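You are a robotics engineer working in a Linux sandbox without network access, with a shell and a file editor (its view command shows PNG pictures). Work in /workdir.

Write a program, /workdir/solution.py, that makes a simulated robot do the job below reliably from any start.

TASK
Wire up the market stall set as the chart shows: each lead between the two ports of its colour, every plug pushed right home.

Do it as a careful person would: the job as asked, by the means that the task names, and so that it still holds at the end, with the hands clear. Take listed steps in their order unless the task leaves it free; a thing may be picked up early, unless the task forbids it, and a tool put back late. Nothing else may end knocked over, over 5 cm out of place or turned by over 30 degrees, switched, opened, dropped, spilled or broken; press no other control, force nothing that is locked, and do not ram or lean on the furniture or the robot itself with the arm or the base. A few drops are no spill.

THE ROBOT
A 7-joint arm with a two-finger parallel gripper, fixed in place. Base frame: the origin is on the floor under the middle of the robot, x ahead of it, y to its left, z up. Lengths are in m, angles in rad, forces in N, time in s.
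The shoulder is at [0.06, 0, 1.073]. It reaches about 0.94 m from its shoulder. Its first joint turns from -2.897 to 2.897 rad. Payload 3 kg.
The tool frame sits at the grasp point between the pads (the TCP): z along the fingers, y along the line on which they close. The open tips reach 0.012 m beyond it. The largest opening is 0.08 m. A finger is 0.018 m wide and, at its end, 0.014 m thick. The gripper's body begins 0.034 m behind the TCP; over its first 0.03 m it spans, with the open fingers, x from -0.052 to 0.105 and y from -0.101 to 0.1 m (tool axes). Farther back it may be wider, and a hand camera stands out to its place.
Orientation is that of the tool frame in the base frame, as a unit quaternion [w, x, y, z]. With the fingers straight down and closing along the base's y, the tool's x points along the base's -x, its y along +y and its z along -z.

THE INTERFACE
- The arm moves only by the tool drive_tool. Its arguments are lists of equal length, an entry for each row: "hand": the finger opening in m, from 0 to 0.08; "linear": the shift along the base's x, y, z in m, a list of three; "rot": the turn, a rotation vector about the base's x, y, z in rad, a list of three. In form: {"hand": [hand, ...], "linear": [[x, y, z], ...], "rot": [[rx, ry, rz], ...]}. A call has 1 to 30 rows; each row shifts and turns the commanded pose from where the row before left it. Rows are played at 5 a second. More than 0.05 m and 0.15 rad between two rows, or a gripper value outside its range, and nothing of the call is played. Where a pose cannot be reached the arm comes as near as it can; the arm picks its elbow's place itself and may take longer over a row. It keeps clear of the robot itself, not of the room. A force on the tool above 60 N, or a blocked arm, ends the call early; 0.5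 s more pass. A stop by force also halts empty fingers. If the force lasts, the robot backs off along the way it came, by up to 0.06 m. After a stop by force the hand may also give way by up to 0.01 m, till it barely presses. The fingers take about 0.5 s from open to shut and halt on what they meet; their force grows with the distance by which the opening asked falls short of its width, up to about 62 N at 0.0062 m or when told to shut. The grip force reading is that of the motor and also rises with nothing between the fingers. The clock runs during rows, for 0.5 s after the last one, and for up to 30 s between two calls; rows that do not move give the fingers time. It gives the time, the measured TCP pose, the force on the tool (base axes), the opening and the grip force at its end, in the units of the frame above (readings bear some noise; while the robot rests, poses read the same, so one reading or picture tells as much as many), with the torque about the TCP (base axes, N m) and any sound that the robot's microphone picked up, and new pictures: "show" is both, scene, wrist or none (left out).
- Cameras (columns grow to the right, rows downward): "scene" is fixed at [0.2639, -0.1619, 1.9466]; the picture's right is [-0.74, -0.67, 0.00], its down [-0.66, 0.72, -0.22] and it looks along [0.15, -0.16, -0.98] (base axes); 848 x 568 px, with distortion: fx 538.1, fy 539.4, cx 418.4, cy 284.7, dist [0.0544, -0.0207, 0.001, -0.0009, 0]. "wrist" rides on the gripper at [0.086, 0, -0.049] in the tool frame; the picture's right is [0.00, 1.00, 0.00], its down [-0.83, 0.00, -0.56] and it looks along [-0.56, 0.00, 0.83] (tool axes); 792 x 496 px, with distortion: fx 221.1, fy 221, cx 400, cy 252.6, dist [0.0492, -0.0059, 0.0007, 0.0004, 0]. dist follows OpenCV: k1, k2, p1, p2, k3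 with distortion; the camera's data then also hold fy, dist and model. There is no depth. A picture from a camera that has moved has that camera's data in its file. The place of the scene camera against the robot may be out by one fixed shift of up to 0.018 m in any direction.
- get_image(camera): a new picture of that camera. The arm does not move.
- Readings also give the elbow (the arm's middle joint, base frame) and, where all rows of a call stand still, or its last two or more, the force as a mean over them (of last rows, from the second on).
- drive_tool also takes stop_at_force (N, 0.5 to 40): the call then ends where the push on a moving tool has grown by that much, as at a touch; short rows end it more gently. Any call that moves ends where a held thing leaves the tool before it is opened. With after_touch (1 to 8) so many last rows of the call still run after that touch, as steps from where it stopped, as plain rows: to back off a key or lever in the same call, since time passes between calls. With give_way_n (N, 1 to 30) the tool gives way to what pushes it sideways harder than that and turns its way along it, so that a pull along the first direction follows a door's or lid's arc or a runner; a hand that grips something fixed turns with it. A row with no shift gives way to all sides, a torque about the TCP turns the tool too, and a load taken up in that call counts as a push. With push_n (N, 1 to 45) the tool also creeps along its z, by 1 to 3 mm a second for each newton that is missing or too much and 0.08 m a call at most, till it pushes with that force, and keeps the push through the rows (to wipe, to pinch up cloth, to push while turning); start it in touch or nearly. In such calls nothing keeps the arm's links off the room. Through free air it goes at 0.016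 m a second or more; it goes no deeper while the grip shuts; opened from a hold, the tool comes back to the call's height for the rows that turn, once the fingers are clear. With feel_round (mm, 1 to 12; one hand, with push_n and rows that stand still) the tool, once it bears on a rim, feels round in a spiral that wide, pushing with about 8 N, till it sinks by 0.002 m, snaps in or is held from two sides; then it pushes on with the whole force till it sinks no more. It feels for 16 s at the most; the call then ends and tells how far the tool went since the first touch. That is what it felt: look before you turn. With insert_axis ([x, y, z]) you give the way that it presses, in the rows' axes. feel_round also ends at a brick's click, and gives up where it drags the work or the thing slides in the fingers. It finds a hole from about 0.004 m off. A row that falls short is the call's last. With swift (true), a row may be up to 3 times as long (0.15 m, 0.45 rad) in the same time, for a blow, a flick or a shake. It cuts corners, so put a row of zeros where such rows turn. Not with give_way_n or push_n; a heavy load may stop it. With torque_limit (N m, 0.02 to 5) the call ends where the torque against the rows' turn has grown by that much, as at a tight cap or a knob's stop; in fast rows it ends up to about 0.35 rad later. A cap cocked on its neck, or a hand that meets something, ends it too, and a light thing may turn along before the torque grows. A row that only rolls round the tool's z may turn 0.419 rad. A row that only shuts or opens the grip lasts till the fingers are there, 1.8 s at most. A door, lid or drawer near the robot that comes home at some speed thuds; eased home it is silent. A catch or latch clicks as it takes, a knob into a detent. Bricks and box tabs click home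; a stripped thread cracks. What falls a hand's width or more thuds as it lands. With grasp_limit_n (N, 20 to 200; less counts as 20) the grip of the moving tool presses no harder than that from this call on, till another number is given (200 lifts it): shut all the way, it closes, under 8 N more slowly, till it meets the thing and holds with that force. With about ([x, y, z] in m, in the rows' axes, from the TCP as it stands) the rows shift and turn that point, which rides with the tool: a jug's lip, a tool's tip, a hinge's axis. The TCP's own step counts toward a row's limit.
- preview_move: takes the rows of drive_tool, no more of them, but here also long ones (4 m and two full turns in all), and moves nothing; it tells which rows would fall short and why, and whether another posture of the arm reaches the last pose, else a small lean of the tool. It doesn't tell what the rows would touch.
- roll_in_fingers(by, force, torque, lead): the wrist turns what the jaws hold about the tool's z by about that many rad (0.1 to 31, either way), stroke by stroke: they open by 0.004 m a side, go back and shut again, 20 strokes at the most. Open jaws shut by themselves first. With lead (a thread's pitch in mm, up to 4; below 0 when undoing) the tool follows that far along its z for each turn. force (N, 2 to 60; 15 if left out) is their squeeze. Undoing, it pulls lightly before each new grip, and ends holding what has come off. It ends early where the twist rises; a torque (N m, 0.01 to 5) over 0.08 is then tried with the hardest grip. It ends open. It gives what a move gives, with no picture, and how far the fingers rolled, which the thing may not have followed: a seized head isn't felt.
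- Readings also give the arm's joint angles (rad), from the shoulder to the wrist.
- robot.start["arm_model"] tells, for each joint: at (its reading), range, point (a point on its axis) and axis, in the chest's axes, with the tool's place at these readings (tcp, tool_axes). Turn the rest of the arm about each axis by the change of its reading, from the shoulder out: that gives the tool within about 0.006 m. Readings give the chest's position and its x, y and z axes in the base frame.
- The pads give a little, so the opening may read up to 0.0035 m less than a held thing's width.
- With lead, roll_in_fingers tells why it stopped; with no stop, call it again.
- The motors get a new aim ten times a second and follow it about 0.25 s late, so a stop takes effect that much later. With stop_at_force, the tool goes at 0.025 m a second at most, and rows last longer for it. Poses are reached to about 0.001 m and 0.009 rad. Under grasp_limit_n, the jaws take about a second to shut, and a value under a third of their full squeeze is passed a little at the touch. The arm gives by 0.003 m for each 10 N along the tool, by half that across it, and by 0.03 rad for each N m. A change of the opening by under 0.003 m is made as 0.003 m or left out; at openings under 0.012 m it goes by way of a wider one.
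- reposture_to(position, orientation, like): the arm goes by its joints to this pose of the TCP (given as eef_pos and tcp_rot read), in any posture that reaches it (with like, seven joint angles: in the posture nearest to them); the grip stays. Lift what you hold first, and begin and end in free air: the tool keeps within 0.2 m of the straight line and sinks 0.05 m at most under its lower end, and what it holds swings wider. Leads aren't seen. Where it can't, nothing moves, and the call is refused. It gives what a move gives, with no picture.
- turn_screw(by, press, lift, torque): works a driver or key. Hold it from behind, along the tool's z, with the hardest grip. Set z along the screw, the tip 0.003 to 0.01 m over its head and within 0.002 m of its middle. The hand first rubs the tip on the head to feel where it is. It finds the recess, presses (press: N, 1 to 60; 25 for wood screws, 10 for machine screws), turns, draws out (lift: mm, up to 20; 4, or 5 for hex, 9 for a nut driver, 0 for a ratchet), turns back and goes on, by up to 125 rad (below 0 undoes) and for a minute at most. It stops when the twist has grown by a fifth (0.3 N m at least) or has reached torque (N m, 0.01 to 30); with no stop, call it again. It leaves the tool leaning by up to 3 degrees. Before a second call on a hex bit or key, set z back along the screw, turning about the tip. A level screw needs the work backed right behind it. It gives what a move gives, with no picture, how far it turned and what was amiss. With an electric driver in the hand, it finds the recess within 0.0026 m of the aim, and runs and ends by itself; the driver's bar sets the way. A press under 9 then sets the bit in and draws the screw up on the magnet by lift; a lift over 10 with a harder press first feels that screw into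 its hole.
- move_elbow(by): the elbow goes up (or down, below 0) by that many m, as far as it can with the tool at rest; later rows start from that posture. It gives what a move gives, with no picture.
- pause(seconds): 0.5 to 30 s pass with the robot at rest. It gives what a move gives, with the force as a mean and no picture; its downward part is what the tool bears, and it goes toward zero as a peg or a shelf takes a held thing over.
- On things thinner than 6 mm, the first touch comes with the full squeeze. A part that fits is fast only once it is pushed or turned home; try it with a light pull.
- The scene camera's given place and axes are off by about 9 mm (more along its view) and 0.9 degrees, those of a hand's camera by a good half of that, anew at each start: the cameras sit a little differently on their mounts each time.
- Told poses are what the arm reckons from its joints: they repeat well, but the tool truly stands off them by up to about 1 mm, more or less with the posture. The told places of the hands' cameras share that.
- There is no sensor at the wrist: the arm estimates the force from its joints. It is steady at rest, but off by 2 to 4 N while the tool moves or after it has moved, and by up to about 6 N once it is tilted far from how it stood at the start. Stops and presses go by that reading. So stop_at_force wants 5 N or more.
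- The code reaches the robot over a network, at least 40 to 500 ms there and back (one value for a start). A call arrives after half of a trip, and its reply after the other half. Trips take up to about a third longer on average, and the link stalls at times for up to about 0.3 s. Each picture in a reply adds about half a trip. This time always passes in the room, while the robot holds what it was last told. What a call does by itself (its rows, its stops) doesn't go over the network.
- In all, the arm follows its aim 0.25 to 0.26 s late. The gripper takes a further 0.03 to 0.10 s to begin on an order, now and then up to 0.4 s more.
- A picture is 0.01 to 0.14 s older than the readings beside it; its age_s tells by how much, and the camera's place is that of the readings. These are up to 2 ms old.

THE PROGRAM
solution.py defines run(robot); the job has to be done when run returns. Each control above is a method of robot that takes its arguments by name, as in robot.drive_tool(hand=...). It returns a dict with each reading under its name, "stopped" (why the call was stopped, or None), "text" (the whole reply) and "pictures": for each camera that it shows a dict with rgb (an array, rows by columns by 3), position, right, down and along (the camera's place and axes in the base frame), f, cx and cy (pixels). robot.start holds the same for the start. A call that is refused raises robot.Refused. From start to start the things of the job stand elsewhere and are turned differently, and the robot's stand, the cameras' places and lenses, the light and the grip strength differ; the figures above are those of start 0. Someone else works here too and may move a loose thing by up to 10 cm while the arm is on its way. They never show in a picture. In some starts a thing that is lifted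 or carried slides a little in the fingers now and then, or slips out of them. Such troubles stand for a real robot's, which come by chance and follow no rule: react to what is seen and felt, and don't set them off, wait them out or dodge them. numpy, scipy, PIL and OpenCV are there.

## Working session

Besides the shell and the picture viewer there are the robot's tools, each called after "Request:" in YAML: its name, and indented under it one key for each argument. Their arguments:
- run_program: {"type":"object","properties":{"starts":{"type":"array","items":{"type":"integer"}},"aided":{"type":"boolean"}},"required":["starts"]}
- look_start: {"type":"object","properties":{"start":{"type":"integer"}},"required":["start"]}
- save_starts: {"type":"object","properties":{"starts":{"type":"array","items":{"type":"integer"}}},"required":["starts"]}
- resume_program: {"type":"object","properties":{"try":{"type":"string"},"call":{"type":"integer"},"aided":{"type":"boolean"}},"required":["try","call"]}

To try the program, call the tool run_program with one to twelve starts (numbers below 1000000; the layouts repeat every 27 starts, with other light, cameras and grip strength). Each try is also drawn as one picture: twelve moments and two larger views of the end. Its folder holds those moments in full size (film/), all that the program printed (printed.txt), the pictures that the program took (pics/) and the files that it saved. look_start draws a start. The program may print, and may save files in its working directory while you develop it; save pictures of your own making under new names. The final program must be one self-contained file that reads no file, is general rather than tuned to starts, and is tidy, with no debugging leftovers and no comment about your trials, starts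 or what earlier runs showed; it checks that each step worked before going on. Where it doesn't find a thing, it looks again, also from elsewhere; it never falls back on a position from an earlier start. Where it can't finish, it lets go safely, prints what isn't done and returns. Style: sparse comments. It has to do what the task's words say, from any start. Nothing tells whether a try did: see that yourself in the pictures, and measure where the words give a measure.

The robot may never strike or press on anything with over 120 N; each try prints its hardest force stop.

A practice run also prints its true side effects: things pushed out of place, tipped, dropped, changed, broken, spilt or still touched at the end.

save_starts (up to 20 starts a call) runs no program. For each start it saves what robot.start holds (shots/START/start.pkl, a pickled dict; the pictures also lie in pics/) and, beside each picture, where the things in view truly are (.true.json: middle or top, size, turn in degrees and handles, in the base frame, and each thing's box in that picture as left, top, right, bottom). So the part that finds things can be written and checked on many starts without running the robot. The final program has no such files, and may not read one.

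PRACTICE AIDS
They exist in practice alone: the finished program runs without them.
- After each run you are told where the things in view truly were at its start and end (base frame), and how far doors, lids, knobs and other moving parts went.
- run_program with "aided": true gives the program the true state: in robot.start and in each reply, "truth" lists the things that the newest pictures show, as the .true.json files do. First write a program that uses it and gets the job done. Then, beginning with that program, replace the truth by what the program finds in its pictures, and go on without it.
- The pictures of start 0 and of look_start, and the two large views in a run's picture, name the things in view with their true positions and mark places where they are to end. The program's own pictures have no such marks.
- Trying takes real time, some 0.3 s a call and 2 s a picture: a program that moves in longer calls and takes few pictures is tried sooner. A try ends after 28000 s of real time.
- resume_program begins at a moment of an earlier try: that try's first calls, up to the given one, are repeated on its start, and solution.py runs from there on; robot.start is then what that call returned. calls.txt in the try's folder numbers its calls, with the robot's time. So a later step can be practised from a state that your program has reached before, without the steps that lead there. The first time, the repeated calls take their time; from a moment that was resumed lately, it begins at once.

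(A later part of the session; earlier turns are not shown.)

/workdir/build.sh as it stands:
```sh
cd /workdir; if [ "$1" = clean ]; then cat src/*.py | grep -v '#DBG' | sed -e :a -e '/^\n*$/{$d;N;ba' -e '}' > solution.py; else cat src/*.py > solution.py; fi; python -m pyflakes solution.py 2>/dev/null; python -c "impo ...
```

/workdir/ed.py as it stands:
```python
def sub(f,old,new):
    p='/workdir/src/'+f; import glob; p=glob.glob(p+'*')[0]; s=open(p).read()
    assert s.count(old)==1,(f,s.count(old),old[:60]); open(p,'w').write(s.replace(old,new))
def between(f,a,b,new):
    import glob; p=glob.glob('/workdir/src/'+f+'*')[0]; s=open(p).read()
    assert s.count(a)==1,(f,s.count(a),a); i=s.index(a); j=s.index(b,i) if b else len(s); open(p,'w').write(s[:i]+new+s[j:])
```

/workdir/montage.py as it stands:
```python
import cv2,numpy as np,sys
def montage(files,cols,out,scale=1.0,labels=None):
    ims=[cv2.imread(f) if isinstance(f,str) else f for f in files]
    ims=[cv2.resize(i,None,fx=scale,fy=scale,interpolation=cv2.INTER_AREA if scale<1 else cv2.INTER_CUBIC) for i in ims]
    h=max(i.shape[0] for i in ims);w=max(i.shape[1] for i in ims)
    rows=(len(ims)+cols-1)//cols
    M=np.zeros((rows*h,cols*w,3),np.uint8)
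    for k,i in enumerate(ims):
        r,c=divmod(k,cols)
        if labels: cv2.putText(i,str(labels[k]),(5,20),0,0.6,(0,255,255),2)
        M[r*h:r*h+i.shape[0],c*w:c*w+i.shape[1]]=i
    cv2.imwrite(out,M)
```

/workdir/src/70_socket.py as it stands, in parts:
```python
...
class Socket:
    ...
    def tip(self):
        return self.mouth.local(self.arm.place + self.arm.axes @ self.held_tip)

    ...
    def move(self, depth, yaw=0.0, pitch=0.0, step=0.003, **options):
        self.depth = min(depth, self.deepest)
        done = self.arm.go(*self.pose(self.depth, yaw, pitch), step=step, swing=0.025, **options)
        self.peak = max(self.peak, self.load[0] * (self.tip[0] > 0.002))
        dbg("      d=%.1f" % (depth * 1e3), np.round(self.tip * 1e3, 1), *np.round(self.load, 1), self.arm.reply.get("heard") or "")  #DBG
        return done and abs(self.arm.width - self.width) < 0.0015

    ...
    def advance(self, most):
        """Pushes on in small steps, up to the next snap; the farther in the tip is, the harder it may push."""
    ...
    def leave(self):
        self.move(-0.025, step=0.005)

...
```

```bash
cd /workdir && cat src/65_room* src/90_dbg*; cat s2.py; cat t45.py
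```

```text
# ---------------------------------------------------------------- making room

PUSH_OPENING = 0.03
FINGERTIP = np.array([-0.009, -PUSH_OPENING / 2 - 0.012, 0.012])


def hold_pose(plug, hold):
    """The tool's pose when it holds a plug in this way."""
    axes = frame(*plug.angles[:2], hold.roll)
    above = hold.lift + finger_drop(hold.tilt) - plug.kind.height / 2
    return plug.at(hold.along) + above * axes[:, 2], axes @ tool_axes(0.0, hold.tilt)


def best_hold(arm, port, holds, out=0.0, supposed=None, enough=0.005):
    """The first hold that leaves the hand enough room with the plug so far out, or the best; and that room."""
    def room(hold):
        place, axes = hold_pose(Plug(port.colour, port.at(-BODY / 2 - out), [port.yaw, 0, 0]), hold)
        way_in = place - np.outer([0, 0.02, 0.05], port.axes[:, 0])
        return min(arm.stall.hand_room(way_in, axes, supposed=supposed), arm.reach_left(place, axes) - 0.004,
                   place[2] + (HAND @ axes[2]).min() - arm.stall.level - CABLE, enough)

    best = (-np.inf, None)
    for hold, roll in itertools.product(holds, sorted(KINDS[port.colour].rolls, key=lambda roll: abs(roll - port.roll))):
        if best[0] < enough:
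            hold = hold._replace(roll=roll)
            best = max(best, (room(hold), hold))
    return best[::-1]


def has_room(arm, port, margin, supposed=None):
    """Whether a plug can be set into the port and then pressed home."""
    return all(best_hold(arm, port, holds, out, supposed, margin)[1] >= margin
               for holds, out in ((TABLE_HOLDS, KINDS[port.colour].nose - 0.007), (PRESS_HOLDS, 0.0)))


def middle_of(device):
    return np.mean(BODIES[device][0], 0) * [1, 1, 0]


def shifted(port, shift, swing):
    """A lone port after its device has been shifted, and turned about its middle."""
    middle = middle_of(port.device)
    return port.moved(port.at(*middle) + shift - frame(port.yaw + swing) @ middle, port.yaw + swing)


class LooseEnd:
    """The drawer or the battery, which may stand so that the hand cannot get at its port or its neighbour's."""

    def __init__(self, scout, port, neighbour):
        self.scout, self.arm, self.stall = scout, scout.arm, scout.stall
        self.port, self.neighbour, self.first = port, neighbour, port.moved(port.place)
        self.middle = middle_of(port.device)

    def offset(self, pose):
        return pose.at(*self.middle) - self.first.at(*self.middle), wrap(pose.yaw - self.first.yaw)

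    def in_place(self, pose, share=1.0):
        shift, swing = self.offset(pose)
        return np.linalg.norm(shift) < share * MOST_SHIFT and abs(swing) < share * MOST_SWING

    def outline(self, pose):
        low, high = BODIES[pose.device][0]
        ticks = [np.linspace(low[i], high[i], 15) for i in (0, 1)]
        return pose.place + lattice(*ticks, [0.002 - PORT_HEIGHT]) @ pose.axes.T

    def gap_to_others(self, points):
        return self.stall.clearance(points, self.port.moved(None))

    def would_do(self, pose, margin):
        needed = [pose] * (not self.port.home) + [self.neighbour] * (not self.neighbour.home)
        return all(has_room(self.arm, port, margin, pose) for port in needed)

    def plan_push(self):
        """The least push on its face, with one fingertip, that makes room: the hand's way, the shift and the swing."""
        port, others = self.port, self.port.moved(None)
        low, high = BODIES[port.device][0]
        places = np.linspace(low[1] + 0.02, high[1] - 0.02, 5)
        for way, slant, left in lattice(np.arange(0.006, 0.04, 0.004), (0, -0.45, 0.45), places):
            # A box on its four corners slides along the push and turns with its moment.
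            shift, contact = way * heading(slant), np.array([0, left, 0.025])
            swing = np.cross(contact - self.middle, shift)[2] / np.sum((low - self.middle)[:2] ** 2)
            pose = shifted(port, port.axes @ shift, swing)
            if not self.in_place(pose, 0.9) or self.gap_to_others(self.outline(pose)) < 0.003:
                continue
            path = []
            for at, ahead in ((port, -0.02), (port, 0.003), (pose, 0.004)):
                axes = tool_axes(at.yaw + 0.15, 0.75)
                path.append((at.at(*contact + [ahead, 0, 0]) - axes @ FINGERTIP, axes))
            if (all(self.stall.hand_room([place], axes, supposed=others) > 0.005 and self.arm.reach_left(place, axes) > 0.01
                    for place, axes in path) and self.would_do(pose, 0.007)):
                dbg("push", port.device, way, slant, left, np.degrees(swing))  #DBG
                return path, port.axes @ shift, swing
        return None

    def push(self, path, shift, swing):
        arm, port = self.arm, self.port
        if not self.scout.travel(*path[0], hand=PUSH_OPENING):
            return
        arm.go(*path[1], step=0.004)
        for _ in range(4):
            before = arm.place
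            if arm.go(*path[2], step=0.002, stop_at_force=40) or np.linalg.norm(arm.place - before) < 0.002:
                break
        share = np.clip(1 - np.linalg.norm(arm.aim - path[2][0]) / np.linalg.norm(path[2][0] - path[1][0]), 0, 1)
        arm.go(arm.aim - 0.02 * port.axes[:, 0], step=0.01)
        pose = shifted(port, share * shift, share * swing)
        self.stall.put(port, pose.place, pose.yaw)
        if port.filled:
            self.scout.seated(port, [self.scout.look_at_seat(port, left) for left in (0.03, -0.07)])
        else:
            self.scout.look_at_port(port)

    def plan_slide(self):
        """The least move of the battery by its handle, sideways first, that makes room."""
        axes = self.stall.axes
        moves = lattice(np.arange(-8, 8) * 0.01, np.arange(-9, 1) * 0.01, np.arange(-4, 11) * 0.07)
        effort = np.column_stack([np.hypot(moves[:, 0], moves[:, 1]) / MOST_SHIFT, np.abs(moves[:, 2]) / MOST_SWING])
        for ahead, left, swing in moves[np.argsort(np.linalg.norm(effort, 3, axis=1))]:
            pose = shifted(self.port, axes @ [ahead, left, 0], swing)
            outline = self.outline(pose)
            behind, beside, _ = np.abs(self.neighbour.local(outline)).max(0)
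            astray = (shifted(pose, axes @ [error, 0.008, 0], 0) for error in (0.008, -0.008))
            if (behind < 0.29 and beside < 0.34 and self.gap_to_others(outline) > 0.01
                    and all(self.would_do(other, 0.005) for other in astray)):
                dbg("slide", ahead, left, np.degrees(swing))  #DBG
                return [shifted(self.port, axes @ [0, left, 0], swing), pose]
        return None

    def slide(self, poses):
        """Slides the battery by its handle through the given poses of its port."""
        arm, port = self.arm, self.port

        def at_handle(pose, rise=0.0):
            return pose.at(*HANDLE) + rise * UP, tool_axes(pose.yaw, 0.42) @ turn([0, 0, -np.pi / 2])

        def above(place, axes):
            return [(place - 0.06 * axes[:, 2], axes), (place + 0.13 * UP - 0.1 * self.stall.axes[:, 0], axes)]

        place, axes = at_handle(port)
        way_in = above(place, axes)[::-1]
        if not arm.can_follow(way_in + [at_handle(pose) for pose in [port] + poses]):
            self.scout.unwind(place)
        if arm.follow(way_in, hand=0.045) and arm.go(place, step=0.01, stop_at_force=10):
            arm.shut(FULL_SQUEEZE)
            if 0.01 < arm.width < 0.022:
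                # Bearing part of its weight keeps it from tipping.
                arm.follow([at_handle(pose, 0.006) for pose in [port] + poses], step=0.004, swing=0.035, rest=2)
                yaw = bearing(np.cross(UP, arm.axes[:, 0]))
                self.stall.put(port, np.r_[(arm.place - frame(yaw) @ HANDLE)[:2], port.place[2]], yaw)
                arm.go(np.r_[arm.place[:2], place[2]], arm.axes, step=0.002)
            arm.go(hand=0.045, rest=2)
        arm.follow(above(arm.aim, arm.aim_axes) + [(self.neighbour.at(-0.1, -0.14, 0.24), tool_axes(port.yaw, 0.1))])

    def make_room(self):
        """Moves it as little as it takes; False if it was left as it stood."""
        for tries in range(3):
            if self.would_do(self.port, 0.003):
                return tries > 0
            if plan := self.plan_push():
                self.push(*plan)
            elif self.port.device == "battery" and self.scout.look_at_battery():
                if poses := self.plan_slide():
                    self.slide(poses)
                self.scout.look_at_port(self.port)
            else:
                return tries > 0
        return True

    def put_back(self):
        """Brings the battery back near its first pose, if it had to go far."""
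        for _ in range(3):
            if self.in_place(self.port) or not self.scout.look_at_battery():
                return
            shift, swing = self.offset(self.port)
            shift *= min(1, 0.7 * MOST_SHIFT / max(np.linalg.norm(shift), 1e-6))
            self.slide([shifted(self.first, shift, np.clip(swing, -0.75 * MOST_SWING, 0.75 * MOST_SWING))])
            self.scout.look_at_battery()


LOG = []  #DBG
def dbg(*a):  #DBG
    print(*a, file=open("dbg.txt", "a"))  #DBG
def dbg_move(a, wp, options):  #DBG
    r = a.reply  #DBG
    dbg("   #%d t=%.1f" % (len(LOG) - 1, r["time"]), np.round(a.place, 4), "err", np.round((a.place - wp[-1][0]) * 1e3, 1), "F", a.force, "w", a.width, r["grip_force"], "P" if a.view else "", r["stopped"] or "", {k: v for k, v in r.items() if k not in LOG[0] and k not in ("mean force", "truth") and "joints allow" not in k and "stop" not in k} or "")  #DBG
def dbg_save():  #DBG
    import pickle  #DBG
    out = []  #DBG
    for r in LOG:  #DBG
        r = dict(r)  #DBG
        r["pictures"] = {c: dict(p, rgb=cv2.imencode(".png", p["rgb"])[1]) for c, p in (r.get("pictures") or {}).items()}  #DBG
        out.append(r)  #DBG
    for i in range(0, len(out), 50):  #DBG
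        pickle.dump(out[i:i + 50], open("log%02d.pkl" % (i // 50), "wb"))  #DBG
STATE = {}  #DBG
def dbg_start(arm):  #DBG
    np.set_printoptions(suppress=True, linewidth=200)  #DBG
def dbg_end(arm):  #DBG
    import pickle  #DBG
    if STATE:  #DBG
        st = STATE["stall"]  #DBG
        pickle.dump(dict(error=arm.lens.error, white=arm.lens.white, ports=[(p.colour, p.place, p.yaw) for p in st.ports]), open("survey.pkl", "wb"))  #DBG
        dbg("END", "".join(p.colour[0] if p.home else "?" if p.filled else "-" for p in st.ports), arm.reply["time"], len(LOG))  #DBG
    dbg_save()  #DBG
# compact summary: drops the force trace of clean insertions
import sys,re,io,contextlib,glob,os
from sum import summarize
for pat in sys.argv[1:]:
  for d in sorted(glob.glob('runs/'+pat+'*')):
    d=os.path.basename(d); b=io.StringIO()
    try:
        with contextlib.redirect_stdout(b): summarize(d)
    except Exception as e: print(d,'ERR',e)
    print('##',d,open('runs/%s/printed.txt'%d).read().strip()[-300:]); ok=[]
    for l in b.getvalue().splitlines():
        l=re.sub(r'( -?\d+\.\d:-?\d+)+\*( -?\d+\.\d:-?\d+)*',lambda m:' IN%d'%max(int(x) for x in re.findall(r':(-?\d+)',m.group(0))) if m.group(0).count(":")<15 else m.group(0),l)
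        l=re.sub(r' S[a-z]-?0\.\d(?= |$)','',l).replace(' nosight','~').replace('  ',' ')
        m=re.fullmatch(r'#\d+ (\w)\d\.>(\d) \(-?\d+,-?\d+\|-?\d+,-?\d\) ?~? ?(DRAW\d+)?~? IN(\d+)',l)
        if m: ok.append('%s%s%s:%s'%(m.group(1),m.group(2),'d' if m.group(3) else '',m.group(4)))
        else:
            if ok: print('  ',*ok); ok=[]
            print(l)
# per run and port: last load before the snap / load at the snap reading
import sys,re,glob,os
for d in sorted(sum((glob.glob('runs/%s*'%p) for p in sys.argv[1:]),[])):
    if not os.path.exists(d+'/dbg.txt'): continue
    cur=None;o={}
    for l in open(d+'/dbg.txt'):
        if l.startswith('  port'): cur=int(l.split()[1]); pk=0
        if l.startswith('== insp'): cur=None
        if m:=re.search(r' w 0.01\d+ (\S+)',l): g=m.group(1) if float(m.group(1))>20 else locals().get('g')
        if cur is not None and l.startswith('      d='):
            v=[float(x) for x in re.findall(r'-?\d+\.?\d*',l)]
            if 'snap' in l: o[cur]=pk; cur=None
            pk=max(pk,v[4]*(v[1]>3))
    print('%-9s'%d[5:].replace('_start',':'),g,*['%s%2.0f'%('oobbgygyrr'[k],o.get(k,-1)) for k in (0,1,2,3,4,6,5,7,8,9)])
```

```bash
cd /workdir && grep -o " w 0.01[0-9]* [0-9.]*" runs/046_start7/dbg.txt | awk '{print $3}' | awk '$1>15{printf "%d\n",$1}' | sort -n | uniq -c; python s2.py 046; grep -n "FAIL" runs/046_start7/dbg.txt
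```

```text
     66 27
     93 28
     19 29
      3 30
     32 31
     20 32
      2 57
      4 58
## 046_start1019 
#18 g0.>4 (-134,96|13,3) h(1.9 m0.7) IN18
   g6:24 b2:24 b3:19 o1:23 o0:16 y7:25 y5:19
#190 r0.>9 (-143,-188|-10,3) D15/c4 DRAW58 SHIFTc [-167. -288.]
   r9:16 r8d:30
#246 i0 END oobbgygyrr 486.9 253
## 046_start7 
#35 o0.>0 (-174,422|19,2) h(-4.0 m0.3) IN17
#58 o0.>1 push drawer 0.01 0.0 -0.05 1.62669405557
#65 o1.>1 (-139,327|13,5) h(1.4 m0.2) 1.3:-2 1.9:2 3.4:6 5.0:6 6.5:10 6.6:16 8.5:19 9.0:25 9.0:32 9.0:35 12.8:24* 12.9:30 12.9:36 12.8:39 13.5:37 13.4:35 13.5:33
#93 b0.>2 (-111,278|-32,2) ~ 0.5:4 1.3:7 1.3:10 1.8:14 1.8:18 0.4:6 1.3:7 1.9:10 1.9:13 1.9:19 -0.6:5 -0.5:10 -0.6:6 -0.6:9 -0.5:5 -0.5:8 FAIL SHIFTb [-138. 253.]
#132 b1.>2 (-110,243|-38,1) ~ 0.6:4 1.4:8 1.5:11 2.4:16 2.5:21 0.7:3 1.5:7 2.2:9 2.2:14 2.2:17 3.8:21 6.3:20 8.8:20* 8.8:25 8.8:32 8.8:29 8.9:29 8.7:28
   b3:16
#186 r0.>9 (-170,-195|-12,2) h(1.4 m0.5) IN14
#208 r0.>8 (-185,-96|87,-0 m0.8) DRAW41 1.4:2 2.3:2 2.4:8 2.8:13 4.9:13 5.5:17 6.8:22 7.0:30 7.0:35 10.5:24* 10.5:30 10.5:38 10.4:45 10.9:44 11.0:41 11.2:41
   y7:35 y5:17
#284 g0.>6 (-177,68|-34,3) 0.6:2 1.3:8 2.4:7 2.4:14 3.6:15 4.7:23 4.8:30 4.8:33 8.6:24* 8.5:31 8.9:39 8.9:42 8.9:45 9.7:42 10.4:41 10.5:41
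   g4d:21
#337 i0 Sy-0.2(m1.00 0.78) Sr1.3 Sr1.4 8.1:8 8.2:12 Sr1.4 handle 0.6358485817909241 -10.0000000000 handle 0.6492630839347839 -15.9999999999 END oobbgygyrr 724.5 366
228:  FAIL
```

```bash
cd /workdir && python t36.py 14 046_start7 2>&1 | tail -30; python t42.py 046_start7 2>&1 | tail; sed -n 150,232p runs/046_start7/dbg.txt | grep -v "^   #" | cut -c1-200
```

```text
046_start7 o 1 D4 peak35 al0.8 y-0.1 z0.6 yaw-0 p3
046_start7 b 2 D4 peak21 al0.2 y-0.1 z1.6 yaw-0 p0
046_start7 r 8 D4 peak35 al-0.7 y-0.6 z1.4 yaw-1 p6
046_start7 y 7 D4 peak18 al-1.0 y0.2 z0.4 yaw1 p0
046_start7 g 6 D4 peak33 al-0.1 y-0.4 z-0.6 yaw-1 p0
046_start7 2 #101 in hand [ 12.5   0.2 -11. ] yaw-0 p0 w16.1 {'size': [0.017, 0.01, 0.047]} held [ 0.03 -0.23  0.12] [-0.7 -0.3] 0.7 @99
      d=27.5 [13.4  0.5 -2.6] 35.0 6.0 -0.5 
      d=27.5 [13.5  0.7 -2.3] 32.9 5.9 -1.1 
== blue 0 t=209
  plugs b[-110.  278.] -32 m1.00 g[-176.   68.] -35 m1.00 b[-144.  198.] -24 m0.97 g[-129.  140.] -34 m0.97
  port 2
  plug [-110.8  278.4    0.4] [-31.5   1.5  -0.3] 0.98
  grips D4 D4 trace 7
   preview every row is in reach
  sight [] []
  sight [[-0.04, -0.03]] [[4.5, -1.1, -1.3]]
  held [ 0.03 -0.23  0.12] [-0.7 -0.3] 0.7
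      d=-3.0 [-2.8 -0.2 -0.3] 0.1 -0.2 0.3 
      d=1.7 [ 0.5  0.3 -0.2] 4.0 2.2 -1.3 
      d=3.4 [ 1.3  0.7 -0. ] 6.9 2.9 -1.4 
      d=5.1 [ 1.3  0.8 -0.1] 9.6 3.0 -1.7 
      d=6.8 [1.8 0.6 0. ] 14.2 3.9 -2.4 
      d=8.5 [ 1.8  0.6 -0. ] 18.3 5.3 -3.5 
      d=-5.0 [-4.5  0.3 -0.2] -0.6 -0.2 -0.3 
      d=-3.0 [-2.9 -0.3  1.8] -0.7 0.3 -0.5 
      d=1.7 [ 0.4 -0.1  0.4] 5.8 1.3 0.8 
      d=3.4 [1.3 0.1 0.5] 6.7 1.9 0.4 
      d=5.1 [1.9 0.4 0.4] 9.7 2.7 0.6 
      d=6.8 [1.9 0.4 0.4] 12.6 3.8 0.0 
      d=8.5 [1.9 0.4 0.5] 18.6 5.3 -0.9 
      d=-5.0 [-5.1  0.7  1.5] -0.6 -0.4 -0.7 
      d=-3.0 [-2.6  0.1 -2.5] -1.2 0.5 0.3 
      d=1.7 [-0.6  0.1 -2.9] 5.3 1.0 -0.5 
      d=3.4 [-0.5  0.2 -2.8] 10.2 2.0 -2.5 
      d=-5.0 [-5.2  0.2 -2.6] 1.1 -1.4 -1.0 
      d=-3.0 [-2.9  2.2 -0.4] 3.4 -2.1 -1.3 
      d=1.7 [-0.6  2.3 -0.7] 6.4 3.4 -0.2 
      d=3.4 [-0.6  2.4 -0.7] 9.3 4.1 -0.7 
      d=-5.0 [-4.5  2.4 -0.6] -0.9 0.4 1.0 
      d=-3.0 [-2.5 -2.  -0.5] -0.6 1.6 1.1 
      d=1.7 [-0.5 -2.  -1.1] 4.9 -0.2 0.4 
      d=3.4 [-0.5 -2.  -1.1] 8.2 -0.2 0.2 
      d=-5.0 [-5.2 -1.8  0.1] -1.8 -0.2 -0.1 
      d=-25.0 [-25.    0.3  -0.1] -0.5 0.6 0.1 
  FAIL
  SHIFTb [-138.  253.]
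```

```bash
cd /workdir && cat t36.py; cat lib.py; cat t33.py; cat t39.py
```

```text
# per insertion: peak before snap, true plug pose in front of the mouth (left, up, yaw, pitch), along error, final gap
from lib import *
import re
for d in sorted(sum((glob.glob('runs/%s*'%p) for p in sys.argv[2:]),[])):
    L=[]
    for f in sorted(glob.glob(d+'/log[0-9]*.pkl')): L+=pickle.load(open(f,'rb'))
    S=pickle.load(open(d+'/survey.pkl','rb')); st=Stall(np.array([p[1] for p in S['ports'][1:-1]]))
    k=None;o=[]
    for l in open(d+'/dbg.txt'):
        if m:=re.match(r'   #(\d+) ',l): n=int(m.group(1))
        if l.startswith('  port'): k=int(l.split()[1]); peak=0; pre=None
        if l.startswith('  grips'): g=l.split()[2] if l.split()[2]!='trace' else ''
        if k in(1,2,3,4,5,6,7,8) and l.startswith('      d='):
            v=[float(x) for x in re.findall(r'-?\d+\.?\d*',l)]; p=st.ports[k]
            if v[0]==-3 and (t:=true_seat(L[n],p)): pre='al%.1f y%.1f z%.1f yaw%.0f p%.0f'%((t[0][0]+KINDS[p.colour].nose)*1e3-v[1],*(t[0][1:]*1e3),np.degrees(wrap(np.radians(t[1]['yaw']+90)-p.yaw,np.pi)),90-t[1]['tilt'])
            if 'snap' in l:
                if peak>float(sys.argv[1]) or 'k' in g: print(d[5:],p.colour[0],k,g,'peak%.0f'%peak,pre)
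                k=None
            peak=max(peak,v[4])
import glob,pickle,sys
exec(''.join(open(f).read() for f in sorted(glob.glob('/workdir/src/*.py'))))
from montage import montage
np.set_printoptions(suppress=True, linewidth=200, precision=4)
def load(d):
    L=[]
    for f in sorted(glob.glob(d+'/log[0-9]*.pkl')): L+=pickle.load(open(f,'rb'))
    for r in L:
        for c,p in r['pictures'].items(): p['rgb']=cv2.imdecode(p['rgb'],1)
    return L
def setup(d):
    L=load(d); S=pickle.load(open(d+'/survey.pkl','rb'))
    lens=Lens(); lens.error=S['error']; lens.white=S['white']
    st=Stall(np.array([p[1] for p in S['ports'][1:-1]]))
    for i in (0,-1): st.ports[i].place,st.ports[i].yaw=S['ports'][i][1:]
    return L,lens,st
def truths(r):
    t=r.get('truth') or []
    if isinstance(t,dict): t=[x for v in t.values() for x in v]
    return t
def true_seat(r,port):
    for x in truths(r):
        if x['name']==port.colour+' plug':
            k=KINDS[port.colour]; l=port.local(np.array(x['centre']))+[(0.038-k.nose)/2,0,0]
            if np.linalg.norm(l)<0.02: return l,x
def draw_box(im,v,port,box,k,col=(255,0,255)):
    C=lattice(*zip(*box))
    for a,b in itertools.combinations(C,2):
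        if (a!=b).sum()==1:
            P=port.place+np.linspace(a,b,12)@port.axes.T
            cv2.polylines(im,[np.int32(((v.project(P)+0.5)*k-0.5)*16)],False,col,1,cv2.LINE_AA,4)
from lib import *
# true gap of each plug after its snap, fixed devices against the survey, loose ones against the device's middle
MID={'drawer':0.14,'till':0.09,'battery':0.1}
for d in sorted(sum((glob.glob('runs/%s*'%p) for p in sys.argv[1:]),[])):
    L=[]
    for f in sorted(glob.glob(d+'/log[0-9]*.pkl')): L+=pickle.load(open(f,'rb'))
    S=pickle.load(open(d+'/survey.pkl','rb')); st=Stall(np.array([p[1] for p in S['ports'][1:-1]]))
    for i in (0,-1): st.ports[i].place,st.ports[i].yaw=S['ports'][i][1:]
    o=[]
    for k,p in enumerate(st.ports):
        g=[]
        for r in L[::-1]:
            t=true_seat(r,p)
            if not t: continue
            if p.device in MID:
                dev=[x for x in truths(r) if p.device in x['name']]
                if dev: g.append((np.array(dev[0]['centre'])-t[1]['centre'])@heading(np.radians(dev[0]['yaw']+90) if p.device!='till' else p.yaw)-MID[p.device]-(0.038-KINDS[p.colour].nose)/2)
            else: g.append(-t[0][0])
            if g: break
        o.append('%s%d:%4.1f'%(p.colour[0],k,g[0]*1e3 if g else np.nan))
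    print(d[5:].ljust(12),*o)
# timeline of device moves (truth)
from lib import *
for d in sorted(sum((glob.glob('runs/%s*'%p) for p in sys.argv[1:]),[])):
    L=[]
    for f in sorted(glob.glob(d+'/log[0-9]*.pkl')): L+=pickle.load(open(f,'rb'))
    S=pickle.load(open(d+'/survey.pkl','rb')); st=Stall(np.array([p[1] for p in S['ports'][1:-1]]))
    last={};o={}
    for n,r in enumerate(L):
        for x in truths(r):
            if 'plug' in x['name'] or 'lead' in x['name'] or 'centre' not in x: continue
            p=np.r_[st.local(np.array(x['centre']))*1e3,wrap(x.get('yaw',0)+90-np.degrees(st.yaw),360)]
            k=x['name']
            if k not in last or np.abs(p-last[k]).max()>3:
                o.setdefault(k,[]).append('#%d(%.0f,%.0f,%.0f|%.0f)'%(n,*p)); last[k]=p
    print(d[5:])
    for k,v in o.items():
        if len(v)>1: print('  ',k,*v[:14])
```

```bash
cd /workdir && python - <<'E'
from ed import *
between('70','''        for left, up in 0.002 * np.array([(0, 0), (0, 1), (0, -1), (1, 0), (-1, 0)]):''','''    def leave(self):''','''        centred, reached = self.trim, {}
        for offset in ((0, 0), (0, 0.002), (0, -0.002), (0.002, 0), (-0.002, 0), None):
            offset = offset or max(reached, key=reached.get)
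            self.trim = centred + [0, *offset]
            if not self.move(-0.003):
                break
            self.trim += 0.7 * np.clip([-0.003, *offset] - self.tip, -0.001, 0.001)
            self.rest_force = np.clip(self.arm.force, -6, 6)
            self.advance(self.usual_push)
            reached[offset] = self.tip[0]
            if self.snapped or self.tip[0] > min(0.001, *reached.values()) + 0.002:
                return True
            self.move(-0.005)
        self.leave()
        return False

''')
E
cat ed.py; sed -n '/def enter/,/def rock/p' src/70_socket.py; awk 'length>130 && !/#DBG/{print FILENAME": "FNR}' src/*; sh build.sh
```

```text
def sub(f,old,new):
    p='/workdir/src/'+f; import glob; p=glob.glob(p+'*')[0]; s=open(p).read()
    assert s.count(old)==1,(f,s.count(old),old[:60]); open(p,'w').write(s.replace(old,new))
def between(f,a,b,new):
    import glob; p=glob.glob('/workdir/src/'+f+'*')[0]; s=open(p).read()
    assert s.count(a)==1,(f,s.count(a),a); i=s.index(a); j=s.index(b,i) if b else len(s); open(p,'w').write(s[:i]+new+s[j:])
    def enter(self):
        """Eases the tip past the rim and on; where it meets the rim, it tries a little to each side."""
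        if not self.line_up():
            return False
        self.trim += 0.8 * np.clip([-0.008, 0, 0] - self.tip, -0.002, 0.002)
        centred, reached = self.trim, {}
        for offset in ((0, 0), (0, 0.002), (0, -0.002), (0.002, 0), (-0.002, 0), None):
            offset = offset or max(reached, key=reached.get)
            self.trim = centred + [0, *offset]
            if not self.move(-0.003):
                break
            self.trim += 0.7 * np.clip([-0.003, *offset] - self.tip, -0.001, 0.001)
            self.rest_force = np.clip(self.arm.force, -6, 6)
            self.advance(self.usual_push)
            reached[offset] = self.tip[0]
            if self.snapped or self.tip[0] > min(0.001, *reached.values()) + 0.002:
                return True
            self.move(-0.005)
        self.leave()
        return False

    def leave(self):
        self.move(-0.025, step=0.005)

    def rock(self, most, angle):
1948 solution.py
```

```bash
cd /workdir && python - <<'E'
from ed import *
sub('70','min(0.001, *reached.values()) + 0.002','min(0.001, np.median([*reached.values()])) + 0.002')
E
sh build.sh; python lint.py | grep -v "unused local"; cat lint.py | tail -5
```

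```text
1948 solution.py
undefined set()
unused set()
unread attrs {'grown', 'off', 'score'}
long lines 1
        if x.is_global() and x.get_name() not in G: print('global?',tb.get_name(),x.get_name())
        if tb.get_type()=='function' and x.is_local() and not x.is_referenced() and x.get_name() not in('_','self','.0') and not any(x.get_name() in [y.get_name() for y in c.get_symbols()] for c in tb.get_children()): print('unused local',tb.get_name(),x.get_name())
    for c in tb.get_children(): walk(c)
walk(symtable.symtable(s,'s','exec'))
print('long lines',sum(len(l)>125 and '#DBG' not in l for l in s.splitlines()))
```

Request:
run_program:
  starts: [1020,1018,1012,1022,1023,1024,1025,1028]
  aided: true

```text
start 1020: the program ran to its end; ended at 504 s after 248 calls; force stops 0; side effects: none; picture: runs/047_start1020/film.png
truly, at the start (base frame, m): orange lead middle [0.534, 0.43, 0.736]; orange plug middle [0.66, 0.447, 0.741], turned -102.0 degrees; orange plug middle [0.642, 0.362, 0.741], turned -102.0 degrees; blue lead middle [0.537, 0.213, 0.736]; blue plug middle [0.615, 0.308, 0.739], turned -64.0 degrees; blue plug middle [0.662, 0.235, 0.739], turned -58.0 degrees; green lead middle [0.539, 0.189, 0.738]; green plug middle [0.667, 0.178, 0.74], turned -119.0 degrees; green plug middle [0.625, 0.103, 0.739], turned -113.0 degrees; yellow lead middle [0.455, -0.057, 0.736]; yellow plug middle [0.571, -0.004, 0.741], turned -85.0 degrees; yellow plug middle [0.578, -0.09, 0.741], turned -85.0 degrees; red lead middle [0.311, -0.109, 0.733]; red plug middle [0.433, -0.076, 0.74], turned -94.0 degrees; red plug middle [0.425, -0.161, 0.74], turned -95.0 degrees
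truly, at the end (base frame, m): orange lead middle [0.625, 0.413, 0.752]; orange plug middle [0.752, 0.456, 0.774], turned -101.0 degrees; orange plug middle [0.727, 0.323, 0.773], turned -101.0 degrees; blue lead middle [0.589, 0.229, 0.753]; blue plug middle [0.714, 0.265, 0.773], turned -101.0 degrees; blue plug middle [0.691, 0.153, 0.774], turned -101.0 degrees; green lead middle [0.554, 0.024, 0.753]; green plug middle [0.679, 0.094, 0.774], turned -99.0 degrees; green plug middle [0.649, -0.085, 0.774], turned -101.0 degrees; yellow lead middle [0.544, -0.057, 0.752]; yellow plug middle [0.67, 0.034, 0.774], turned -100.0 degrees; yellow plug middle [0.632, -0.188, 0.774], turned -101.0 degrees; red lead middle [0.494, -0.257, 0.754]; red plug middle [0.619, -0.247, 0.774], turned -101.0 degrees; red plug middle [0.591, -0.333, 0.774], turned -116.0 degrees; battery pack middle [0.676, -0.419, 0.818], turned -116.0 degrees

start 1018: the program ran to its end; ended at 592 s after 292 calls; force stops 1, the hardest at 60 N; side effects: none; picture: runs/047_start1018/film.png
truly, at the start (base frame, m): orange lead middle [0.387, 0.35, 0.749]; orange plug middle [0.513, 0.366, 0.757], turned -102.0 degrees; orange plug middle [0.495, 0.282, 0.757], turned -103.0 degrees; blue lead middle [0.463, 0.165, 0.752]; blue plug middle [0.59, 0.158, 0.754], turned -113.0 degrees; blue plug middle [0.554, 0.08, 0.754], turned -112.0 degrees; green lead middle [0.466, 0.18, 0.753]; green plug middle [0.582, 0.209, 0.754], turned -97.0 degrees; green plug middle [0.585, 0.124, 0.754], turned -100.0 degrees; yellow lead middle [0.37, -0.124, 0.752]; yellow plug middle [0.467, -0.042, 0.757], turned -70.0 degrees; yellow plug middle [0.497, -0.123, 0.757],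 turned -70.0 degrees; red lead middle [0.4, -0.319, 0.752]; red plug middle [0.517, -0.271, 0.755], turned -88.0 degrees; red plug middle [0.52, -0.357, 0.755], turned -88.0 degrees
truly, at the end (base frame, m): orange lead middle [0.62, 0.395, 0.768]; orange plug middle [0.749, 0.434, 0.789], turned -106.0 degrees; orange plug middle [0.716, 0.296, 0.789], turned -103.0 degrees; blue lead middle [0.573, 0.221, 0.769]; blue plug middle [0.7, 0.238, 0.789], turned -104.0 degrees; blue plug middle [0.666, 0.132, 0.789], turned -109.0 degrees; green lead middle [0.525, 0.009, 0.766]; green plug middle [0.646, 0.075, 0.788], turned -107.0 degrees; green plug middle [0.617, -0.107, 0.789], turned -104.0 degrees; yellow lead middle [0.507, -0.072, 0.767]; yellow plug middle [0.629, 0.017, 0.789], turned -108.0 degrees; yellow plug middle [0.594, -0.209, 0.789], turned -104.0 degrees; red lead middle [0.48, -0.307, 0.769]; red plug middle [0.578, -0.267, 0.789], turned -104.0 degrees; red plug middle [0.607, -0.386, 0.789], turned -112.0 degrees; battery pack middle [0.698, -0.466, 0.833], turned -112.0 degrees

start 1012: the program ran to its end; ended at 643 s after 299 calls; force stops 0; side effects: none; picture: runs/047_start1012/film.png
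truly, at the start (base frame, m): orange lead middle [0.451, 0.531, 0.752]; orange plug middle [0.567, 0.59, 0.756], turned -81.0 degrees; orange plug middle [0.57, 0.512, 0.756], turned -78.0 degrees; blue lead middle [0.477, 0.42, 0.752]; blue plug middle [0.597, 0.427, 0.753], turned -108.0 degrees; blue plug middle [0.582, 0.343, 0.753], turned -107.0 degrees; green lead middle [0.469, 0.229, 0.752]; green plug middle [0.595, 0.242, 0.753], turned -107.0 degrees; green plug middle [0.569, 0.16, 0.753], turned -107.0 degrees; yellow lead middle [0.342, 0.126, 0.75]; yellow plug middle [0.45, 0.193, 0.756], turned -78.0 degrees; yellow plug middle [0.468, 0.109, 0.756], turned -78.0 degrees; red lead middle [0.446, -0.12, 0.751]; red plug middle [0.572, -0.133, 0.754], turned -116.0 degrees; red plug middle [0.534, -0.21, 0.754], turned -116.0 degrees
truly, at the end (base frame, m): orange lead middle [0.566, 0.49, 0.768]; orange plug middle [0.681, 0.583, 0.788], turned -92.0 degrees; orange plug middle [0.673, 0.441, 0.788], turned -94.0 degrees; blue lead middle [0.546, 0.35, 0.767]; blue plug middle [0.666, 0.381, 0.788], turned -95.0 degrees; blue plug middle [0.645, 0.259, 0.788], turned -94.0 degrees; green lead middle [0.552, 0.066, 0.77]; green plug middle [0.64, 0.199, 0.788], turned -93.0 degrees; green plug middle [0.637, 0.027, 0.788], turned -94.0 degrees; yellow lead middle [0.528, 0.049, 0.772]; yellow plug middle [0.639, 0.139, 0.788], turned -93.0 degrees; yellow plug middle [0.631, -0.077, 0.788], turned -95.0 degrees; red lead middle [0.497, -0.185, 0.767]; red plug middle [0.624, -0.137, 0.788], turned -95.0 degrees; red plug middle [0.599, -0.251, 0.788], turned -86.0 degrees; stall till middle [0.746, 0.192, 0.877], turned -94.0 degrees

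start 1022: the program ran to its end; ended at 782 s after 366 calls; force stops 5, the hardest at 85 N; side effects: none; picture: runs/047_start1022/film.png
truly, at the start (base frame, m): orange lead middle [0.484, 0.441, 0.734]; orange plug middle [0.611, 0.454, 0.74], turned -104.0 degrees; orange plug middle [0.59, 0.37, 0.74], turned -104.0 degrees; blue lead middle [0.531, 0.223, 0.735]; blue plug middle [0.649, 0.267, 0.737], turned -90.0 degrees; blue plug middle [0.65, 0.181, 0.737], turned -90.0 degrees; green lead middle [0.504, 0.058, 0.735]; green plug middle [0.597, 0.133, 0.737], turned -73.0 degrees; green plug middle [0.637, 0.053, 0.737], turned -79.0 degrees; yellow lead middle [0.49, 0.021, 0.737]; yellow plug middle [0.611, -0.02, 0.74], turned -129.0 degrees; yellow plug middle [0.557, -0.087, 0.74], turned -127.0 degrees; red lead middle [0.39, -0.216, 0.735]; red plug middle [0.493, -0.143, 0.738], turned -75.0 degrees; red plug middle [0.515, -0.226, 0.738], turned -75.0 degrees
truly, at the end (base frame, m): orange lead middle [0.658, 0.413, 0.75]; orange plug middle [0.78, 0.466, 0.772], turned -95.0 degrees; orange plug middle [0.767, 0.323, 0.772], turned -103.0 degrees; blue lead middle [0.615, 0.206, 0.751]; blue plug middle [0.751, 0.265, 0.772], turned -103.0 degrees; blue plug middle [0.698, 0.106, 0.772], turned -88.0 degrees; green lead middle [0.571, 0.001, 0.752]; green plug middle [0.7, 0.046, 0.772], turned -88.0 degrees; green plug middle [0.669, -0.08, 0.772], turned -103.0 degrees; yellow lead middle [0.579, -0.122, 0.781]; yellow plug middle [0.703, -0.015, 0.772], turned -86.0 degrees; yellow plug middle [0.647, -0.183, 0.772], turned -103.0 degrees; red lead middle [0.496, -0.253, 0.752]; red plug middle [0.632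, -0.241, 0.772], turned -103.0 degrees; red plug middle [0.581, -0.338, 0.772], turned -111.0 degrees; stall till middle [0.805, 0.049, 0.861], turned -88.0 degrees
Not done: no plug is home in the till's blue port.
Not done: no plug is home in the till's green port.
Not done: no plug is home in the till's yellow port.

start 1023: the program ran to its end; ended at 470 s after 264 calls; force stops 0; side effects: none; picture: runs/047_start1023/film.png
truly, at the start (base frame, m): orange lead middle [0.607, 0.438, 0.75]; orange plug middle [0.735, 0.442, 0.755], turned -108.0 degrees; orange plug middle [0.708, 0.36, 0.755], turned -108.0 degrees; blue lead middle [0.508, 0.221, 0.75]; blue plug middle [0.615, 0.286, 0.752], turned -79.0 degrees; blue plug middle [0.632, 0.202, 0.752], turned -79.0 degrees; green lead middle [0.578, 0.152, 0.752]; green plug middle [0.704, 0.158, 0.752], turned -109.0 degrees; green plug middle [0.675, 0.076, 0.752], turned -109.0 degrees; yellow lead middle [0.458, -0.036, 0.75]; yellow plug middle [0.573, 0.019, 0.755], turned -84.0 degrees; yellow plug middle [0.582, -0.067, 0.755], turned -84.0 degrees; red lead middle [0.437, -0.294, 0.75]; red plug middle [0.543, -0.227, 0.753], turned -78.0 degrees; red plug middle [0.561, -0.311, 0.753], turned -78.0 degrees; stall till middle [0.834, 0.082, 0.876], turned -102.0 degrees
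truly, at the end (base frame, m): orange lead middle [0.672, 0.425, 0.766]; orange plug middle [0.792, 0.476, 0.787], turned -101.0 degrees; orange plug middle [0.78, 0.333, 0.787], turned -102.0 degrees; blue lead middle [0.641, 0.239, 0.767]; blue plug middle [0.766, 0.275, 0.787], turned -102.0 degrees; blue plug middle [0.743, 0.162, 0.787], turned -101.0 degrees; green lead middle [0.602, 0.034, 0.766]; green plug middle [0.731, 0.103, 0.787], turned -101.0 degrees; green plug middle [0.695, -0.073, 0.787], turned -102.0 degrees; yellow lead middle [0.592, -0.045, 0.765]; yellow plug middle [0.721, 0.044, 0.787], turned -101.0 degrees; yellow plug middle [0.676, -0.177, 0.787], turned -102.0 degrees; red lead middle [0.542, -0.258, 0.767]; red plug middle [0.662, -0.235, 0.787], turned -102.0 degrees; red plug middle [0.645, -0.339, 0.787], turned -116.0 degrees; battery pack middle [0.73, -0.426, 0.831], turned -117.0 degrees

start 1024: the program ran to its end; ended at 611 s after 389 calls; force stops 0; side effects: none; picture: runs/047_start1024/film.png
truly, at the start (base frame, m): orange lead middle [0.74, 0.088, 0.738]; orange plug middle [0.831, -0.001, 0.743], turned -154.0 degrees; orange plug middle [0.754, -0.039, 0.743], turned -154.0 degrees; blue lead middle [0.594, -0.121, 0.738]; blue plug middle [0.718, -0.111, 0.74], turned -104.0 degrees; blue plug middle [0.698, -0.195, 0.74], turned -105.0 degrees; green lead middle [0.51, -0.214, 0.738]; green plug middle [0.621, -0.276, 0.74], turned -139.0 degrees; green plug middle [0.554, -0.329, 0.74], turned -142.0 degrees; yellow lead middle [0.386, -0.31, 0.738]; yellow plug middle [0.491, -0.382, 0.743], turned -144.0 degrees; yellow plug middle [0.421, -0.432, 0.743], turned -144.0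 degrees; red lead middle [0.183, -0.433, 0.738]; red plug middle [0.304, -0.468, 0.741], turned -126.0 degrees; red plug middle [0.253, -0.538, 0.741], turned -126.0 degrees
truly, at the end (base frame, m): orange lead middle [0.75, -0.028, 0.754]; orange plug middle [0.876, -0.052, 0.775], turned -127.0 degrees; orange plug middle [0.802, -0.158, 0.775], turned -139.0 degrees; blue lead middle [0.635, -0.154, 0.755]; blue plug middle [0.757, -0.198, 0.775], turned -137.0 degrees; blue plug middle [0.673, -0.277, 0.775], turned -137.0 degrees; green lead middle [0.488, -0.298, 0.754]; green plug middle [0.63, -0.318, 0.775], turned -136.0 degrees; green plug middle [0.499, -0.442, 0.775], turned -137.0 degrees; yellow lead middle [0.431, -0.359, 0.753]; yellow plug middle [0.587, -0.361, 0.776], turned -137.0 degrees; yellow plug middle [0.424, -0.515, 0.775], turned -137.0 degrees; red lead middle [0.26, -0.534, 0.754]; red plug middle [0.379, -0.555, 0.775], turned -137.0 degrees; red plug middle [0.32, -0.656, 0.775], turned -125.0 degrees; battery pack middle [0.391, -0.755, 0.819], turned -125.0 degrees

start 1025: the program ran to its end; ended at 501 s after 251 calls; force stops 0; side effects: none; picture: runs/047_start1025/film.png
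truly, at the start (base frame, m): orange lead middle [0.1, 0.594, 0.74]; orange plug middle [0.126, 0.719, 0.745], turned -31.0 degrees; orange plug middle [0.199, 0.674, 0.745], turned -31.0 degrees; blue lead middle [0.248, 0.447, 0.74]; blue plug middle [0.279, 0.569, 0.743], turned -33.0 degrees; blue plug middle [0.349, 0.52, 0.743], turned -39.0 degrees; green lead middle [0.361, 0.416, 0.74]; green plug middle [0.42, 0.529, 0.743], turned -48.0 degrees; green plug middle [0.475, 0.463, 0.743], turned -48.0 degrees; yellow lead middle [0.448, 0.294, 0.74]; yellow plug middle [0.542, 0.379, 0.745], turned -68.0 degrees; yellow plug middle [0.575, 0.3, 0.745], turned -68.0 degrees; red lead middle [0.566, 0.164, 0.74]; red plug middle [0.676, 0.225, 0.744], turned -81.0 degrees; red plug middle [0.69, 0.14, 0.744], turned -81.0 degrees
truly, at the end (base frame, m): orange lead middle [0.173, 0.65, 0.756]; orange plug middle [0.209, 0.774, 0.778], turned -43.0 degrees; orange plug middle [0.303, 0.692, 0.778], turned -47.0 degrees; blue lead middle [0.3, 0.525, 0.758]; blue plug middle [0.343, 0.647, 0.778], turned -46.0 degrees; blue plug middle [0.422, 0.564, 0.777], turned -46.0 degrees; green lead middle [0.442, 0.383, 0.753]; green plug middle [0.463, 0.52, 0.777], turned -46.0 degrees; green plug middle [0.587, 0.389, 0.777], turned -47.0 degrees; yellow lead middle [0.505, 0.321, 0.755]; yellow plug middle [0.506, 0.478, 0.778], turned -46.0 degrees; yellow plug middle [0.661, 0.315, 0.778], turned -47.0 degrees; red lead middle [0.675, 0.171, 0.757]; red plug middle [0.701, 0.27, 0.777], turned -46.0 degrees; red plug middle [0.799, 0.245, 0.778], turned -50.0 degrees; battery pack middle [0.912, 0.29, 0.821], turned -49.0 degrees

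start 1028: the program ran to its end; ended at 487 s after 272 calls; force stops 0; side effects: none; picture: runs/047_start1028/film.png
truly, at the start (base frame, m): orange lead middle [0.576, 0.464, 0.749]; orange plug middle [0.703, 0.462, 0.754], turned -111.0 degrees; orange plug middle [0.673, 0.381, 0.754], turned -111.0 degrees; blue lead middle [0.534, 0.227, 0.749]; blue plug middle [0.634, 0.303, 0.751], turned -72.0 degrees; blue plug middle [0.66, 0.221, 0.751], turned -72.0 degrees; green lead middle [0.557, 0.046, 0.749]; green plug middle [0.669, 0.105, 0.751], turned -82.0 degrees; green plug middle [0.68, 0.019, 0.751], turned -82.0 degrees; yellow lead middle [0.572, -0.078, 0.749]; yellow plug middle [0.695, -0.046, 0.754], turned -95.0 degrees; yellow plug middle [0.687, -0.132, 0.754], turned -95.0 degrees; red lead middle [0.507, -0.255, 0.749]; red plug middle [0.605, -0.176, 0.752], turned -71.0 degrees; red plug middle [0.633, -0.257, 0.752], turned -71.0 degrees
truly, at the end (base frame, m): orange lead middle [0.649, 0.401, 0.765]; orange plug middle [0.752, 0.471, 0.786], turned -91.0 degrees; orange plug middle [0.778, 0.332, 0.786], turned -97.0 degrees; blue lead middle [0.648, 0.225, 0.766]; blue plug middle [0.77, 0.272, 0.786], turned -96.0 degrees; blue plug middle [0.757, 0.158, 0.786], turned -96.0 degrees; green lead middle [0.63, 0.021, 0.765]; green plug middle [0.751, 0.098, 0.786], turned -96.0 degrees; green plug middle [0.732, -0.081, 0.786], turned -96.0 degrees; yellow lead middle [0.629, -0.055, 0.767]; yellow plug middle [0.747, 0.038, 0.786], turned -96.0 degrees; yellow plug middle [0.723, -0.186, 0.786], turned -97.0 degrees; red lead middle [0.629, -0.307, 0.765]; red plug middle [0.714, -0.245, 0.786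], turned -96.0 degrees; red plug middle [0.77, -0.351, 0.786], turned -98.0 degrees; battery pack middle [0.877, -0.408, 0.83], turned -99.0 degrees
```

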